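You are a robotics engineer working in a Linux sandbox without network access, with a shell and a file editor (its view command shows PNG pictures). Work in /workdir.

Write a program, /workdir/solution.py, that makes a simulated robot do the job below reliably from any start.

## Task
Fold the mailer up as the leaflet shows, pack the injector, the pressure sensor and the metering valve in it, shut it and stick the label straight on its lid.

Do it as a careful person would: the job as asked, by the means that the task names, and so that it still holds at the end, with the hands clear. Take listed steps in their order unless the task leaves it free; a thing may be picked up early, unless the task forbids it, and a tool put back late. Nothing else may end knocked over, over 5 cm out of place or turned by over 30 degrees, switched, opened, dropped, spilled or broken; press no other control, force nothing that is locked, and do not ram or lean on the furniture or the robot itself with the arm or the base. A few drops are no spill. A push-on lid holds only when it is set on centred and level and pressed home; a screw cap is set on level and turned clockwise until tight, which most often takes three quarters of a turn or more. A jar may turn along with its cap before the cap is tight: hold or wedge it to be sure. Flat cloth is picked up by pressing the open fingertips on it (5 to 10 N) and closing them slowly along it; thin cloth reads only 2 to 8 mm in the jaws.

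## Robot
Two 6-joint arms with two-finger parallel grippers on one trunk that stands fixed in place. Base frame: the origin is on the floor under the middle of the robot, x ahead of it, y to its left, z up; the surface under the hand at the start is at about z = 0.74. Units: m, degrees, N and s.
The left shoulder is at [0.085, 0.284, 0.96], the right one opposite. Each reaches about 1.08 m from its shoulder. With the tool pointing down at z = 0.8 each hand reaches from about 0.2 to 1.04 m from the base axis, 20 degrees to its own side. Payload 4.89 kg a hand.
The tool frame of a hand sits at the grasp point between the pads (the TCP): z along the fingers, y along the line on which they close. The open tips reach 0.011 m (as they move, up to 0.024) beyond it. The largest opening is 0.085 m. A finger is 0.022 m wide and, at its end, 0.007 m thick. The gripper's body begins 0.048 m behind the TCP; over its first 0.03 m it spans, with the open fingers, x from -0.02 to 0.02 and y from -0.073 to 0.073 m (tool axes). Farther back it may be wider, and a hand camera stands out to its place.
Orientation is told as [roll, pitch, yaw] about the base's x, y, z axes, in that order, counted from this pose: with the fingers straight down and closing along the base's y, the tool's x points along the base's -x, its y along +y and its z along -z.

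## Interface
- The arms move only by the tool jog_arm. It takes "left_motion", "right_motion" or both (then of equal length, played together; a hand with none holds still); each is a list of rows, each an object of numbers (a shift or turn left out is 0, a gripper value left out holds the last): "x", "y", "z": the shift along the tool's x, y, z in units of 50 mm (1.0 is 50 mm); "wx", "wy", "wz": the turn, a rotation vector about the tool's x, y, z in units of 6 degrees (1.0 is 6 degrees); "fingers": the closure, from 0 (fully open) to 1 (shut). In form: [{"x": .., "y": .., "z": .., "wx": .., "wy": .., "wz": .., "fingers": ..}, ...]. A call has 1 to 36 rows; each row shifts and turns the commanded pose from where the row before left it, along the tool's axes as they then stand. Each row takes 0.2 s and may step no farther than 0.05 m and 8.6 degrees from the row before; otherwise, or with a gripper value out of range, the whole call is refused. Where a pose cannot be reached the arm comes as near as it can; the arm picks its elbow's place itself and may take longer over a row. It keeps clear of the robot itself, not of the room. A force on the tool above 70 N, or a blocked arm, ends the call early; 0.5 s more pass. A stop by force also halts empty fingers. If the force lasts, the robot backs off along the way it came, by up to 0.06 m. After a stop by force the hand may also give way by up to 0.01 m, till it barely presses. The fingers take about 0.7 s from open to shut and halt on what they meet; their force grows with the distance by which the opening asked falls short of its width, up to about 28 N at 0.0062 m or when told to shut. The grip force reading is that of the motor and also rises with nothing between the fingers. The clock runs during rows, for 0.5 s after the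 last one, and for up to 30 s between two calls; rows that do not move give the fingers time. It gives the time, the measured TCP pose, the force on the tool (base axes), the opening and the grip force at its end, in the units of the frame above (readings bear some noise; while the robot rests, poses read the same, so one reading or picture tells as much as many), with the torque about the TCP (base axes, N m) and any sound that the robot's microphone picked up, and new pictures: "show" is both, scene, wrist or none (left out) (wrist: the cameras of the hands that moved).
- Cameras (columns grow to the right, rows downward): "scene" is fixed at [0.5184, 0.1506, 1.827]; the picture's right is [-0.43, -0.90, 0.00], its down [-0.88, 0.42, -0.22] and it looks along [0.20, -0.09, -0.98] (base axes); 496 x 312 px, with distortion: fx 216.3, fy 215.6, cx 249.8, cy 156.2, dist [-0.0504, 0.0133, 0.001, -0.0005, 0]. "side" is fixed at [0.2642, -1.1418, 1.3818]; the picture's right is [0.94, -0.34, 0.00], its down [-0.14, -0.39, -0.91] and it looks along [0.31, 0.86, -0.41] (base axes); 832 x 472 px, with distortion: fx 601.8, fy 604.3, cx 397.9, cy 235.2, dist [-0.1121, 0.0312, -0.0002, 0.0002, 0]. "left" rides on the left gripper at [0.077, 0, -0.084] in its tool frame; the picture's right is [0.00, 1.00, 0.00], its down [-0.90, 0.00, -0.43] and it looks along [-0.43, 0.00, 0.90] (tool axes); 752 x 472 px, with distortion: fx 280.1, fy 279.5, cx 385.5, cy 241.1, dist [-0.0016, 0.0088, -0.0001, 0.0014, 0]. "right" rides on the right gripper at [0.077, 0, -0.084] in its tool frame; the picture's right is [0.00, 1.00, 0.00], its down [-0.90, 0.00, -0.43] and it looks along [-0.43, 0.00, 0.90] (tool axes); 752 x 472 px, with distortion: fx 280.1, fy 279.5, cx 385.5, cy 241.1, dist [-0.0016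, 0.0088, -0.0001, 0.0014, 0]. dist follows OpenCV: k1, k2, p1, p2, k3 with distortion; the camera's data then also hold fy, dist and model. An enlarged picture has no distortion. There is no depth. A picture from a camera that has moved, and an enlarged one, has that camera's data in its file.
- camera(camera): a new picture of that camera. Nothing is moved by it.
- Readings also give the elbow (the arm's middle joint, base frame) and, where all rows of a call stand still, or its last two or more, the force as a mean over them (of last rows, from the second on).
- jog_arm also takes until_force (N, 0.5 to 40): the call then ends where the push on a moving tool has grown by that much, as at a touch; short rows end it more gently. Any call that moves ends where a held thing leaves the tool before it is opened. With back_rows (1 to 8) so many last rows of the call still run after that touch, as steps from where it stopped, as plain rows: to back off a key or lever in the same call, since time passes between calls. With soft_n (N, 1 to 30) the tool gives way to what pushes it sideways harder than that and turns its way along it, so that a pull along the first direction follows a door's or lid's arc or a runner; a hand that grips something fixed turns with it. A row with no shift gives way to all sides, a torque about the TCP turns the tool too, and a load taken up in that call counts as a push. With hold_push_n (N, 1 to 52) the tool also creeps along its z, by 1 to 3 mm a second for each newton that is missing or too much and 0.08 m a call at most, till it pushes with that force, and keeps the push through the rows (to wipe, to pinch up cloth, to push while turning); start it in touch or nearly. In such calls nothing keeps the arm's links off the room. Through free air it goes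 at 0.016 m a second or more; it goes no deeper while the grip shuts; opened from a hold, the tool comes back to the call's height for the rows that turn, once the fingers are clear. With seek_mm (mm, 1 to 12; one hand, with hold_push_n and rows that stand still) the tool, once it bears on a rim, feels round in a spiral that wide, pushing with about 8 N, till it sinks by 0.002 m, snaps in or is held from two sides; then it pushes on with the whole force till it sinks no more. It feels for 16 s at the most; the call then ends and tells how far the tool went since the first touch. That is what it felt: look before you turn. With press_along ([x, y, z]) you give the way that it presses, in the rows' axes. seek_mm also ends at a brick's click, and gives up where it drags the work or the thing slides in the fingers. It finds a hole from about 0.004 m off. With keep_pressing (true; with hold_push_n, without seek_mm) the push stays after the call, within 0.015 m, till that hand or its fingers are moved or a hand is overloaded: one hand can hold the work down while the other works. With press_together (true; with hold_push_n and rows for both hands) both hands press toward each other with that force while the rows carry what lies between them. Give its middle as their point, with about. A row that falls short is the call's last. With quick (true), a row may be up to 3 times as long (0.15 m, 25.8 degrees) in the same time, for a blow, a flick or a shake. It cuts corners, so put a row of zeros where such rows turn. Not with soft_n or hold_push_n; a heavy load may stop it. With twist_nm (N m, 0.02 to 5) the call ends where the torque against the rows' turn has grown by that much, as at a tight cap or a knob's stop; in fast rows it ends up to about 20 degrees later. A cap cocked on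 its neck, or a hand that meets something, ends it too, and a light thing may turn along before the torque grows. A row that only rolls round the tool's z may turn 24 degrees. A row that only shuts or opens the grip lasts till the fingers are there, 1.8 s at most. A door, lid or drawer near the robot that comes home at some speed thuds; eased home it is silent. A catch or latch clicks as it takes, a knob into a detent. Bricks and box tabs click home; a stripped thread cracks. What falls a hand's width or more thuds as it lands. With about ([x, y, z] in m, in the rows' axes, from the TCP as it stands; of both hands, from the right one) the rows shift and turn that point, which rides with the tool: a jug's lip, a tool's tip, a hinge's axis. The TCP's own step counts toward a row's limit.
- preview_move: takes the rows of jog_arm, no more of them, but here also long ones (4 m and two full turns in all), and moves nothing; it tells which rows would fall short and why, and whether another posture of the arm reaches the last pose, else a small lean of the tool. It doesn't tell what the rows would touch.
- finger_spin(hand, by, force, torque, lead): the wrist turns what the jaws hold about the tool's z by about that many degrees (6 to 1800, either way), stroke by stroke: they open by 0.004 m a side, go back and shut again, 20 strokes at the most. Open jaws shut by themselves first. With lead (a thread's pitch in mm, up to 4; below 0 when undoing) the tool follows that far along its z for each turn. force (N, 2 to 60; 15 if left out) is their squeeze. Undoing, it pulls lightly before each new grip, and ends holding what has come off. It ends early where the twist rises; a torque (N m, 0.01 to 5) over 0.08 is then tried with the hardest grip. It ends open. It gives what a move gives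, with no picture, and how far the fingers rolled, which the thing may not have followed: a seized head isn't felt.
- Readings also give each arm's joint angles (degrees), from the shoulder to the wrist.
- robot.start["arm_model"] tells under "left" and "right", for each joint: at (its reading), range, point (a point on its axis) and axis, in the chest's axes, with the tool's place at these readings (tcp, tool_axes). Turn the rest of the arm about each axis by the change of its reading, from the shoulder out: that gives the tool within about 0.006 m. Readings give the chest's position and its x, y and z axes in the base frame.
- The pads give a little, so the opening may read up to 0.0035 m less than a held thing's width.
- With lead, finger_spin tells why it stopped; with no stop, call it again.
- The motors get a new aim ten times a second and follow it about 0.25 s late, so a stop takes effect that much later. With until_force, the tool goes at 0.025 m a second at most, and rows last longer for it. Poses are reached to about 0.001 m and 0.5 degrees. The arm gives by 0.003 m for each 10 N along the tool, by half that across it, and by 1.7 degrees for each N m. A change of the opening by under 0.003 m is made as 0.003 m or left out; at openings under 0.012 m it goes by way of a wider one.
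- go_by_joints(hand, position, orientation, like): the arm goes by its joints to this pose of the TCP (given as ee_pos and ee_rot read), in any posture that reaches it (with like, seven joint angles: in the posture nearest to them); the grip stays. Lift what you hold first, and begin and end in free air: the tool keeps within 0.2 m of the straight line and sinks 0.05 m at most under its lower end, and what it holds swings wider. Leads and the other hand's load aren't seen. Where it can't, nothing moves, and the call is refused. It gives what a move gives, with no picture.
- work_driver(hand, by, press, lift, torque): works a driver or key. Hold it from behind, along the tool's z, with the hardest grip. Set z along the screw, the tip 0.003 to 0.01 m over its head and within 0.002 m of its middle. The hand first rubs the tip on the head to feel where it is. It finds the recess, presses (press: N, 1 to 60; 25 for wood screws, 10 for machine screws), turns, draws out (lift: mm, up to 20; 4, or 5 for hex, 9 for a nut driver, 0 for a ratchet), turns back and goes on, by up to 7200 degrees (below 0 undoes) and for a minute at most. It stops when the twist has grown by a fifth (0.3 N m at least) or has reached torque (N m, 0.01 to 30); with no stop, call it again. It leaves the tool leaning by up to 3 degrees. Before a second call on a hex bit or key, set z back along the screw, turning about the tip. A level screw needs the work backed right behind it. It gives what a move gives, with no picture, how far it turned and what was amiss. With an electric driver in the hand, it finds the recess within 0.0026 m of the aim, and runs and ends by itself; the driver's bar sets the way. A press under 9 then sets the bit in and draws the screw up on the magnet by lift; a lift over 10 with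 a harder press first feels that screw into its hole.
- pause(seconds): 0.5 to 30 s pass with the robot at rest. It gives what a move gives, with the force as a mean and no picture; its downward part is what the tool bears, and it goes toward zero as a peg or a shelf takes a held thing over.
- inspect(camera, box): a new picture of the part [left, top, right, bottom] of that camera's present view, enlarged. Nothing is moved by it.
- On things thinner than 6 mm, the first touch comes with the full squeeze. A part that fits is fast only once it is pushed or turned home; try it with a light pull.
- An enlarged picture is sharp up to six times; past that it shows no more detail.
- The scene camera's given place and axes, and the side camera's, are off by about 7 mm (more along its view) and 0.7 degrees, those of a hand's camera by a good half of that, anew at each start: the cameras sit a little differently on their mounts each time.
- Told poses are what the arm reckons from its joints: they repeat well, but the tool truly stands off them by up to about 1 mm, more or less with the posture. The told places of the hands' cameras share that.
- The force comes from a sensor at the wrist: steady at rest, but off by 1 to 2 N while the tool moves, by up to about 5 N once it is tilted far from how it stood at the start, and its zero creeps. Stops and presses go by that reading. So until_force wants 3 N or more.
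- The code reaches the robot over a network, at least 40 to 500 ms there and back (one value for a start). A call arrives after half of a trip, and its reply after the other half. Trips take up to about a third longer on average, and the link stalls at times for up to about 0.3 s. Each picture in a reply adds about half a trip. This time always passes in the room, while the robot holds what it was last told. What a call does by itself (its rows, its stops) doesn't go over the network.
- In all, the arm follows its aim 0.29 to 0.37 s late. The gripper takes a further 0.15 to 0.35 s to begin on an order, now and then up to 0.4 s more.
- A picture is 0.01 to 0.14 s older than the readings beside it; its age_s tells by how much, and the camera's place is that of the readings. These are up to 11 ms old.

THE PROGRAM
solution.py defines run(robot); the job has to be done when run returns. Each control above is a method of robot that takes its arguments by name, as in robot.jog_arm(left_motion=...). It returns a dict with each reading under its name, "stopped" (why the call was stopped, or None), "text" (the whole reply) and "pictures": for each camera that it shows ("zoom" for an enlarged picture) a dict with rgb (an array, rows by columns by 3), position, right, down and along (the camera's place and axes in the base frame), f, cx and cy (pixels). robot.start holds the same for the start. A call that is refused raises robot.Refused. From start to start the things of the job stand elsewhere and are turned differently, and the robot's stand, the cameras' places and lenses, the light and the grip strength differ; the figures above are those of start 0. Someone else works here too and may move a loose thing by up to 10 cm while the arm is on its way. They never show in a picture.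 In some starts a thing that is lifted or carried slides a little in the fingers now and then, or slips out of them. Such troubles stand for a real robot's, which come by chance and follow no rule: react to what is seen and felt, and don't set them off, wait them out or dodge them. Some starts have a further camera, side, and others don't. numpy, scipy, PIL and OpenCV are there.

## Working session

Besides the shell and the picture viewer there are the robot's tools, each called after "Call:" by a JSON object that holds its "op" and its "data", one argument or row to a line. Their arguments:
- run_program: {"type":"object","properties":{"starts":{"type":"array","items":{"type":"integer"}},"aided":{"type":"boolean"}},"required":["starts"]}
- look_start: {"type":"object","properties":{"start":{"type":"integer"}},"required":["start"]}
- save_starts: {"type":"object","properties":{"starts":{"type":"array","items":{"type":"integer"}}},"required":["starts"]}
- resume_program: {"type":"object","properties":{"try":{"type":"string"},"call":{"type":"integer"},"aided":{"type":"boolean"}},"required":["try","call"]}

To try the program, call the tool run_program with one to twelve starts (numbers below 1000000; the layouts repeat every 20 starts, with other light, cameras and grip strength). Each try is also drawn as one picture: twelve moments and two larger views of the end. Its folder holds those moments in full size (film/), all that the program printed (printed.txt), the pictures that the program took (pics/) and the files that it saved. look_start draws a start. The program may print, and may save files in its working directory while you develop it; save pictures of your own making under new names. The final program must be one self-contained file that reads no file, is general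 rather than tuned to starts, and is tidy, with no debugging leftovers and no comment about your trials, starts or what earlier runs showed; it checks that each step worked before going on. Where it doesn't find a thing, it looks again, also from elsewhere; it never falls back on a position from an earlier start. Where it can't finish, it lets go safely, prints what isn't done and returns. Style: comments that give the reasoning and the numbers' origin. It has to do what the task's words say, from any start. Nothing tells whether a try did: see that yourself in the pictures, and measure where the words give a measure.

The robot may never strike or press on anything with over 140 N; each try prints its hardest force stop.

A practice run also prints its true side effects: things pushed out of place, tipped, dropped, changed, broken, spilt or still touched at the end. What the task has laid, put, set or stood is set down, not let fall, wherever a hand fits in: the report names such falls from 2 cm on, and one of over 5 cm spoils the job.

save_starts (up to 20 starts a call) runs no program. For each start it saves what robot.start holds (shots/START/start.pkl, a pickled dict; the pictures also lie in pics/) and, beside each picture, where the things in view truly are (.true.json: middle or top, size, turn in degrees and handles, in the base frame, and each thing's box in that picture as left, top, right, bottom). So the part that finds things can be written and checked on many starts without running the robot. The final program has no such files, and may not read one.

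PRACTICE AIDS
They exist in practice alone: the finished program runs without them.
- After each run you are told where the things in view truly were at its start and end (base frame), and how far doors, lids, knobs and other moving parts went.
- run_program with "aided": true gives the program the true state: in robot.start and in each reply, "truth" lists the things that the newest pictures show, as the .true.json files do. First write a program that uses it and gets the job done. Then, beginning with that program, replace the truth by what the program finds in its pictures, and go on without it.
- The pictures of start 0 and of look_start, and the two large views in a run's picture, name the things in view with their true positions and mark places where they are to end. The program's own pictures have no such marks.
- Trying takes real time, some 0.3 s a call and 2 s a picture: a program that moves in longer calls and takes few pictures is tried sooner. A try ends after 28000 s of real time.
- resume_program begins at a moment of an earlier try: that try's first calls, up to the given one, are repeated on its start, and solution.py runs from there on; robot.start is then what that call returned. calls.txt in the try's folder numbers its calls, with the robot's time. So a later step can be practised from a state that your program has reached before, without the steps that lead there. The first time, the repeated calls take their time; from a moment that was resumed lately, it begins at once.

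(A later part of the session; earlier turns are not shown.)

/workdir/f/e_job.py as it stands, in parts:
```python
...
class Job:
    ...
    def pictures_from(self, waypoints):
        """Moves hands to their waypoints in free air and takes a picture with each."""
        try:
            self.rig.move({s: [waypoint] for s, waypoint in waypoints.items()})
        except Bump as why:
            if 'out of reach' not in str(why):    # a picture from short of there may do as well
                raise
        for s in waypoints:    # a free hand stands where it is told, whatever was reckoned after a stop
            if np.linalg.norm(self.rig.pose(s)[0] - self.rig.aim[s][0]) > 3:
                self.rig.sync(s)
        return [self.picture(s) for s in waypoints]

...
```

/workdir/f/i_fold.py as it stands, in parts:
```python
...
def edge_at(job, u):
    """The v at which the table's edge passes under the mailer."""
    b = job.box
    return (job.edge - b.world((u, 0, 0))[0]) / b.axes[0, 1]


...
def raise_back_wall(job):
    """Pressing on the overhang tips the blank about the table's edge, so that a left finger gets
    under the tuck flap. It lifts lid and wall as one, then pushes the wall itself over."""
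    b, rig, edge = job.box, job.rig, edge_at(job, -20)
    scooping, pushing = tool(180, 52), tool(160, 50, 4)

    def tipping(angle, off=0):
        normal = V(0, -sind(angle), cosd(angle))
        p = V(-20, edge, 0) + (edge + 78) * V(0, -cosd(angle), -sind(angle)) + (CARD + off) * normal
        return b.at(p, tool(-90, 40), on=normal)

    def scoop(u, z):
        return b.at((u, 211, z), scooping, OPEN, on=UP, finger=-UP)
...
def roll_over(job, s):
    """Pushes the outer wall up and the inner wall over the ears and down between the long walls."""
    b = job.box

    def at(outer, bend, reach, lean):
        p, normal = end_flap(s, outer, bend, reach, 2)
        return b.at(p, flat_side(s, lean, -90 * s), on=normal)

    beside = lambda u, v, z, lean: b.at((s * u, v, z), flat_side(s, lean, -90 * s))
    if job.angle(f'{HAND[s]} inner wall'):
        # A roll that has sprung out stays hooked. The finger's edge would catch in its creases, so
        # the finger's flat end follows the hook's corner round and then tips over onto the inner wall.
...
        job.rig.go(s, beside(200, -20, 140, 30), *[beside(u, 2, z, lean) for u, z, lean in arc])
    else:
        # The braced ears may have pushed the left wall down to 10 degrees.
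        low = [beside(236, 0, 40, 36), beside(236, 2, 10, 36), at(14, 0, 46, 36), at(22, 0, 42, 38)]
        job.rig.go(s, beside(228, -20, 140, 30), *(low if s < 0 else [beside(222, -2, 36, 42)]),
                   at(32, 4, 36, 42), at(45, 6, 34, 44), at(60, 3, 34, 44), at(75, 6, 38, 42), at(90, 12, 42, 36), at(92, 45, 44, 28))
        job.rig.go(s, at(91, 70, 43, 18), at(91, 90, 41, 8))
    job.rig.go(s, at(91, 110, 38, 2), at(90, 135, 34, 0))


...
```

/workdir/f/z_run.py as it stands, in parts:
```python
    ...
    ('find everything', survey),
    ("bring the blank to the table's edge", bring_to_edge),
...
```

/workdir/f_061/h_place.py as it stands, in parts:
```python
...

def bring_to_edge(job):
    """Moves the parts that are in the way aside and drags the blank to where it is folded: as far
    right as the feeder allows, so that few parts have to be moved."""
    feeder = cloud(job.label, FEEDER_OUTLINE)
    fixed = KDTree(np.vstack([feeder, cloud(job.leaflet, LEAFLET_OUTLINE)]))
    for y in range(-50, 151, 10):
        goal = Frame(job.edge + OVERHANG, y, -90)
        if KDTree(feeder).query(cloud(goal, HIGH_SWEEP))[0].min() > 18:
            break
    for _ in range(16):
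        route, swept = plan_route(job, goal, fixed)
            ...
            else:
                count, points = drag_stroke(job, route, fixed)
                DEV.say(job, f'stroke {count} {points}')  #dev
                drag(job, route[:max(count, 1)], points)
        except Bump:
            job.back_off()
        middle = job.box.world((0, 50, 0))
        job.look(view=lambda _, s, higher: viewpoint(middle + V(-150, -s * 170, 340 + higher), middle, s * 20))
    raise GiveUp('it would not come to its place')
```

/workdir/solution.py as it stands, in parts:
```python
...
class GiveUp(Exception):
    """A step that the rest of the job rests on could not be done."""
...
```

```bash
cd /workdir && python3 - <<'E'
def sub(path, a, b):
    t = open(path).read(); assert t.count(a) == 1, (path, a, t.count(a)); open(path, 'w').write(t.replace(a, b))
sub('f/e_job.py', "self.rig.aim[s][0]) > 3:", "self.rig.aim[s][0]) > 6:")
sub('f/z_run.py', '''    ("bring the blank to the table's edge", bring_to_edge),\n''', '')
sub('f/h_place.py', "raise GiveUp('it would not come to its place')", '''raise GiveUp("the blank would not come to the table's edge")''')
sub('f/i_fold.py', '''    b, rig, edge = job.box, job.rig, edge_at(job, -20)
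''', '''    bring_to_edge(job)
    b, rig, edge = job.box, job.rig, edge_at(job, -20)
''')
sub('f/i_fold.py', '''        arc = (178, 55, 55), (155, 35, 55), (145, 43, 55), (133, 52, 50), (119, 58, 45), (104, 60.5, 35), (97, 59, 5), (86, 56, 0), (72, 51, 0)
''', '''        arc = ((178, 55, 55), (155, 35, 55), (145, 43, 55), (133, 52, 50), (119, 58, 45), (104, 60.5, 35),
               (97, 59, 5), (86, 56, 0), (72, 51, 0))
''')
E
python3 build.py final && cp solution.py v/final_b.py && sed -n '/^def roll_over/,/^# ---.* the lid/p' solution.py | head -95; sed -n '/^# ---.* the job/,$p' solution.py
```

```text
1621 lines
def roll_over(job, s):
    """Pushes the outer wall up and the inner wall over the ears and down between the long walls."""
    b = job.box

    def at(outer, bend, reach, lean):
        p, normal = end_flap(s, outer, bend, reach, 2)
        return b.at(p, flat_side(s, lean, -90 * s), on=normal)

    beside = lambda u, v, z, lean: b.at((s * u, v, z), flat_side(s, lean, -90 * s))
    if job.angle(f'{HAND[s]} inner wall'):
        # A roll that has sprung out stays hooked. The finger's edge would catch in its creases, so
        # the finger's flat end follows the hook's corner round and then tips over onto the inner wall.
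        arc = ((178, 55, 55), (155, 35, 55), (145, 43, 55), (133, 52, 50), (119, 58, 45), (104, 60.5, 35),
               (97, 59, 5), (86, 56, 0), (72, 51, 0))
        job.rig.go(s, beside(200, -20, 140, 30), *[beside(u, 2, z, lean) for u, z, lean in arc])
    else:
        # The braced ears may have pushed the left wall down to 10 degrees.
        low = [beside(236, 0, 40, 36), beside(236, 2, 10, 36), at(14, 0, 46, 36), at(22, 0, 42, 38)]
        job.rig.go(s, beside(228, -20, 140, 30), *(low if s < 0 else [beside(222, -2, 36, 42)]),
                   at(32, 4, 36, 42), at(45, 6, 34, 44), at(60, 3, 34, 44), at(75, 6, 38, 42), at(90, 12, 42, 36), at(92, 45, 44, 28))
        job.rig.go(s, at(91, 70, 43, 18), at(91, 90, 41, 8))
    job.rig.go(s, at(91, 110, 38, 2), at(90, 135, 34, 0))


def latch(job, s, braced):
    """The inner wall's tab scrapes along the floor to its slot. A finger that drags downward meanwhile
    jams it, so each push starts a little above where the fingertip is. Once the foot is home the
    wall is dragged down into the slot."""
    b, rig = job.box, job.rig
    at = lambda u, z, lean=-7: b.at((s * (u - PAD_HALF_WIDTH), 6, z), flat_side(s, lean, -90 * s))
    here = lambda: b.local(rig.tip(s))[::2] * (s, 1) + (PAD_HALF_WIDTH, 0)
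    aim = 84
    rig.go(s, at(69, 24, -3), at(69, 13), at(aim, 14), step=5)
    for _ in range(8):
        was, z = here()
        aim += 6.5 if aim < 95 else 2.5
        rig.go(s, at(aim, min(z + 1.5, 17)), step=4)
        push = -s * rig.force(s) @ b.axes[:, 0]
        if here()[0] > 92.5 and (push > 22 or push > 11 and here()[0] < was + 1):
            break
    if braced:
        rig.press(-s, 14, rows=8)    # a hard brace pinches the wall between the long ones
    u, z = here()
    rig.go(s, at(u + 3.5, z), at(u + 3.5, z - 12), (), step=2)
    u, z = here()
    rig.go(s, at(u - 3, z - 2), at(u - 8, z - 1), step=2)    # back first: friction would lift it out again
    rig.go(s, at(u - 14, z + 6, 0), at(u - 14, 70, 0))
    # The pushes take the mailer along. The wall's inside, which the finger felt, tells how far.
    job.mailer['x'], job.mailer['y'], _ = b.world((s * max(u - (HALF_LENGTH - WALL_TOP - CARD / 2), 0), 0, 0))


def press_home(job, s):
    """Presses on the top of an end roll, which is 56 mm high. Its two creases take up to 42 N to
    let the tab down; 26 mm of the arm's give make about 52 N."""
    top = lambda z: job.box.at((s * 98, 0, z), flat_side(s, 0, -90 * s), on=UP)
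    job.rig.go(s, top(72))
    job.rig.go(s, top(56), top(30), step=8)
    job.rig.go(s, top(56), top(75), job.box.at((s * 130, -25, 130), flat_side(s, 10, -90 * s)))


def roll_in(job, s):
    """The inner wall only passes between upright long walls. For the first roll the other hand
    braces them; that roll then holds them for the second."""
    rolled = job.angle(f'{HAND[s]} outer wall') > 80
    braced = s > 0 and not rolled
    for _ in range(3):
        if job.mailer['x'] < job.edge + 52:    # all of the floor has to be borne by the table
            take_hold(job, -1, astride, -35)
            slide(job, -1, 68)
    take_hold(job, -s, brace if braced else pin)
    if not rolled:
        if braced and job.angle('right inner wall'):
            job.rig.press(-s, 25)    # a sprung roll comes in low, and only clears ears that are held right down
        roll_over(job, s)
    if braced:
        job.rig.press(-s, 34)
    latch(job, s, braced)
    press_home(job, s)
    if braced:
        release(job)


# ---------------------------------------------------------------- the lid
# ---------------------------------------------------------------- the job

def folding(act, *outcomes, view=Job.lookout):
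    """A step that repeats an action till the first of its outcomes is seen. The others are ways to fail."""
    return lambda job: job.insist(lambda: act(job), lambda: job.look(*outcomes, view=view))


def ears(s):
    stand = lambda front, back: {f'{HAND[s]} front ear': front, f'{HAND[s]} back ear': back, 'front wall': 56, 'back wall': 57}
    return folding(partial(fold_ears, s=s), stand(89, 89), stand(89, 0), stand(0, 89))


SPRUNG = [(48, 52, 60), (48, 52, 22), (50, 0, 0), (20, 0, 0)]    # outer wall, top and inner wall of a roll that failed


def end_roll(s):
    """A roll may stay in by friction alone; that its tab is in the slot is told by the click."""
    def stand(outer, top, inner):
        walls = 89 if s < 0 or outer == 90 else 62
        return {f'{HAND[s]} outer wall': outer, f'{HAND[s]} wall top': top, f'{HAND[s]} inner wall': inner,
                'front wall': walls, 'back wall': walls}

    def step(job):
        clicks = job.rig.clicks
        for _ in range(3):
            folding(partial(roll_in, s=s), stand(90, 94, 85), *[stand(*angles) for angles in SPRUNG])(job)
            if s > 0:
                press_home(job, s)    # once more, as the brace may have held the wall short of home
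            if job.rig.clicks > clicks:
                return
        print(f'The {HAND[s]} end wall stays in, but its tab was not heard to click.')
    return step


def packing(name):
    def step(job):
        release(job)
        job.insist(lambda: pack_part(job, name), lambda: in_box(job, name), 5)
    return step


AJAR = [(75, 100), (80, 70), (55, 70), (30, 70), (0, 70)]    # lid and tuck flap: caught on the way in, or outside

# In the leaflet's order. The angles are those at which the creases come to rest.
STEPS = [
    ('find everything', survey),
    ('raise the back wall', folding(raise_back_wall, {'back wall': 66}, {'back wall': 20})),
    ('raise the front wall', folding(raise_front_wall, {'front wall': 66}, {'front wall': 20})),
    *[(f'fold in the {HAND[s]} ears', ears(s)) for s in (1, -1)],
    *[(f'raise the {HAND[s]} end wall', folding(partial(raise_end_wall, s=s), {f'{HAND[s]} outer wall': 50})) for s in (-1, 1)],
    *[(f'roll in the {HAND[s]} end wall', end_roll(s)) for s in (1, -1)],
    *[(f'fold in the {HAND[s]} wing', folding(partial(fold_wing, s=s), {f'{HAND[s]} lid wing': 92})) for s in (-1, 1)],
    ('fold in the tuck flap', folding(fold_tuck_flap, {'tuck flap': 70, 'lid': -30}, {'tuck flap': 25, 'lid': -12})),
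    *[(f'pack the {name}', packing(name)) for name in SEATS],
    ('shut the lid', folding(shut_lid, {'lid': 92, 'tuck flap': 88}, *[{'lid': lid, 'tuck flap': tuck} for lid, tuck in AJAR],
                             view=past_the_hinge)),
    ('stick on the label', stick_label)]


def run(robot):
    job = Job(robot)
    for i, (what, step) in enumerate(STEPS):
        try:
            step(job)
        except (GiveUp, Bump, robot.Refused) as why:
            job.back_off()
            print(f'Could not {what}: {why}. Not done: ' + '; '.join(what for what, _ in STEPS[i:]))
            return
    print('Done.')
```

```bash
cd /workdir && wc -l solution.py && cmp solution.py v/final_b.py && python3 -c "import ast;ast.parse(open('solution.py').read())" && grep -n "#dev" solution.py | head; sed -n 1,80p solution.py
```

```text
1621 solution.py
"""Fold a roll-end mailer, pack three parts in it, shut it and label it.

Lengths are in mm and angles in degrees. Heights count from the table top. Places on the mailer
are (u, v, z): u to the right along its base, v toward its lid, both from the middle of the base.
A side s is +1 for the right end and the right hand, -1 for the left.
"""
import itertools
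import math
import re
from functools import partial

import cv2
import numpy as np
from scipy.spatial import KDTree
from scipy.spatial.transform import Rotation

TABLE_TOP = np.array([0.0, 0.0, 0.74])    # m, in the base frame; given with the task
HAND = {1: 'right', -1: 'left'}
UP = np.array([0.0, 0.0, 1.0])
DOWN = np.diag([-1.0, 1.0, -1.0])         # tool axes with the fingers straight down
OPEN = 85                                 # the gripper's largest opening
PAD_HALF_WIDTH, PAD_THICKNESS = 11.0, 6.7
CAMERA_ON_TOOL = np.array([77.0, 0.0, -84.0])
CAMERA_TILT = 25.5                        # between a hand camera's view and the fingers


class GiveUp(Exception):
    """A step that the rest of the job rests on could not be done."""


# ---------------------------------------------------------------- geometry

def V(*a):
    return np.array(a, float)


def sind(a):
    return math.sin(math.radians(a))


def cosd(a):
    return math.cos(math.radians(a))


def wrap(a, period=360):
    return (a + period / 2) % period - period / 2


def unit(a):
    return a / np.linalg.norm(a)


def turned(rotvec):
    return cv2.Rodrigues(np.radians(np.asarray(rotvec, float)))[0]


def rot(axis, angle):
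    return turned(np.eye(3)['xyz'.index(axis)] * angle)


def tool(toward=0, lean=0, spin=0):
    """Tool axes in a frame. The wrist leans toward 0: right, 90: back, -90: front. With no spin
    the fingers close along u and the camera is at the front."""
    return turned(V(-sind(toward), cosd(toward), 0) * lean) @ rot('z', 90 + spin) @ DOWN


def sided(s, toward=0, lean=0, spin=0):
    """As tool() for the right side, and its mirror image for the left."""
    return tool(toward if s > 0 else 180 - toward, lean, s * spin)


def tip_reach(gap):
    """How far the fingertips stand beyond the TCP. They swing on 57.5 mm links, from 11 mm when
    open to 24 mm when shut."""
    return math.sqrt(57.5 ** 2 - (gap / 2 - 5.7) ** 2) - 33.5


class Frame:
    """A level frame at a thing, in which hand poses are laid out."""
```

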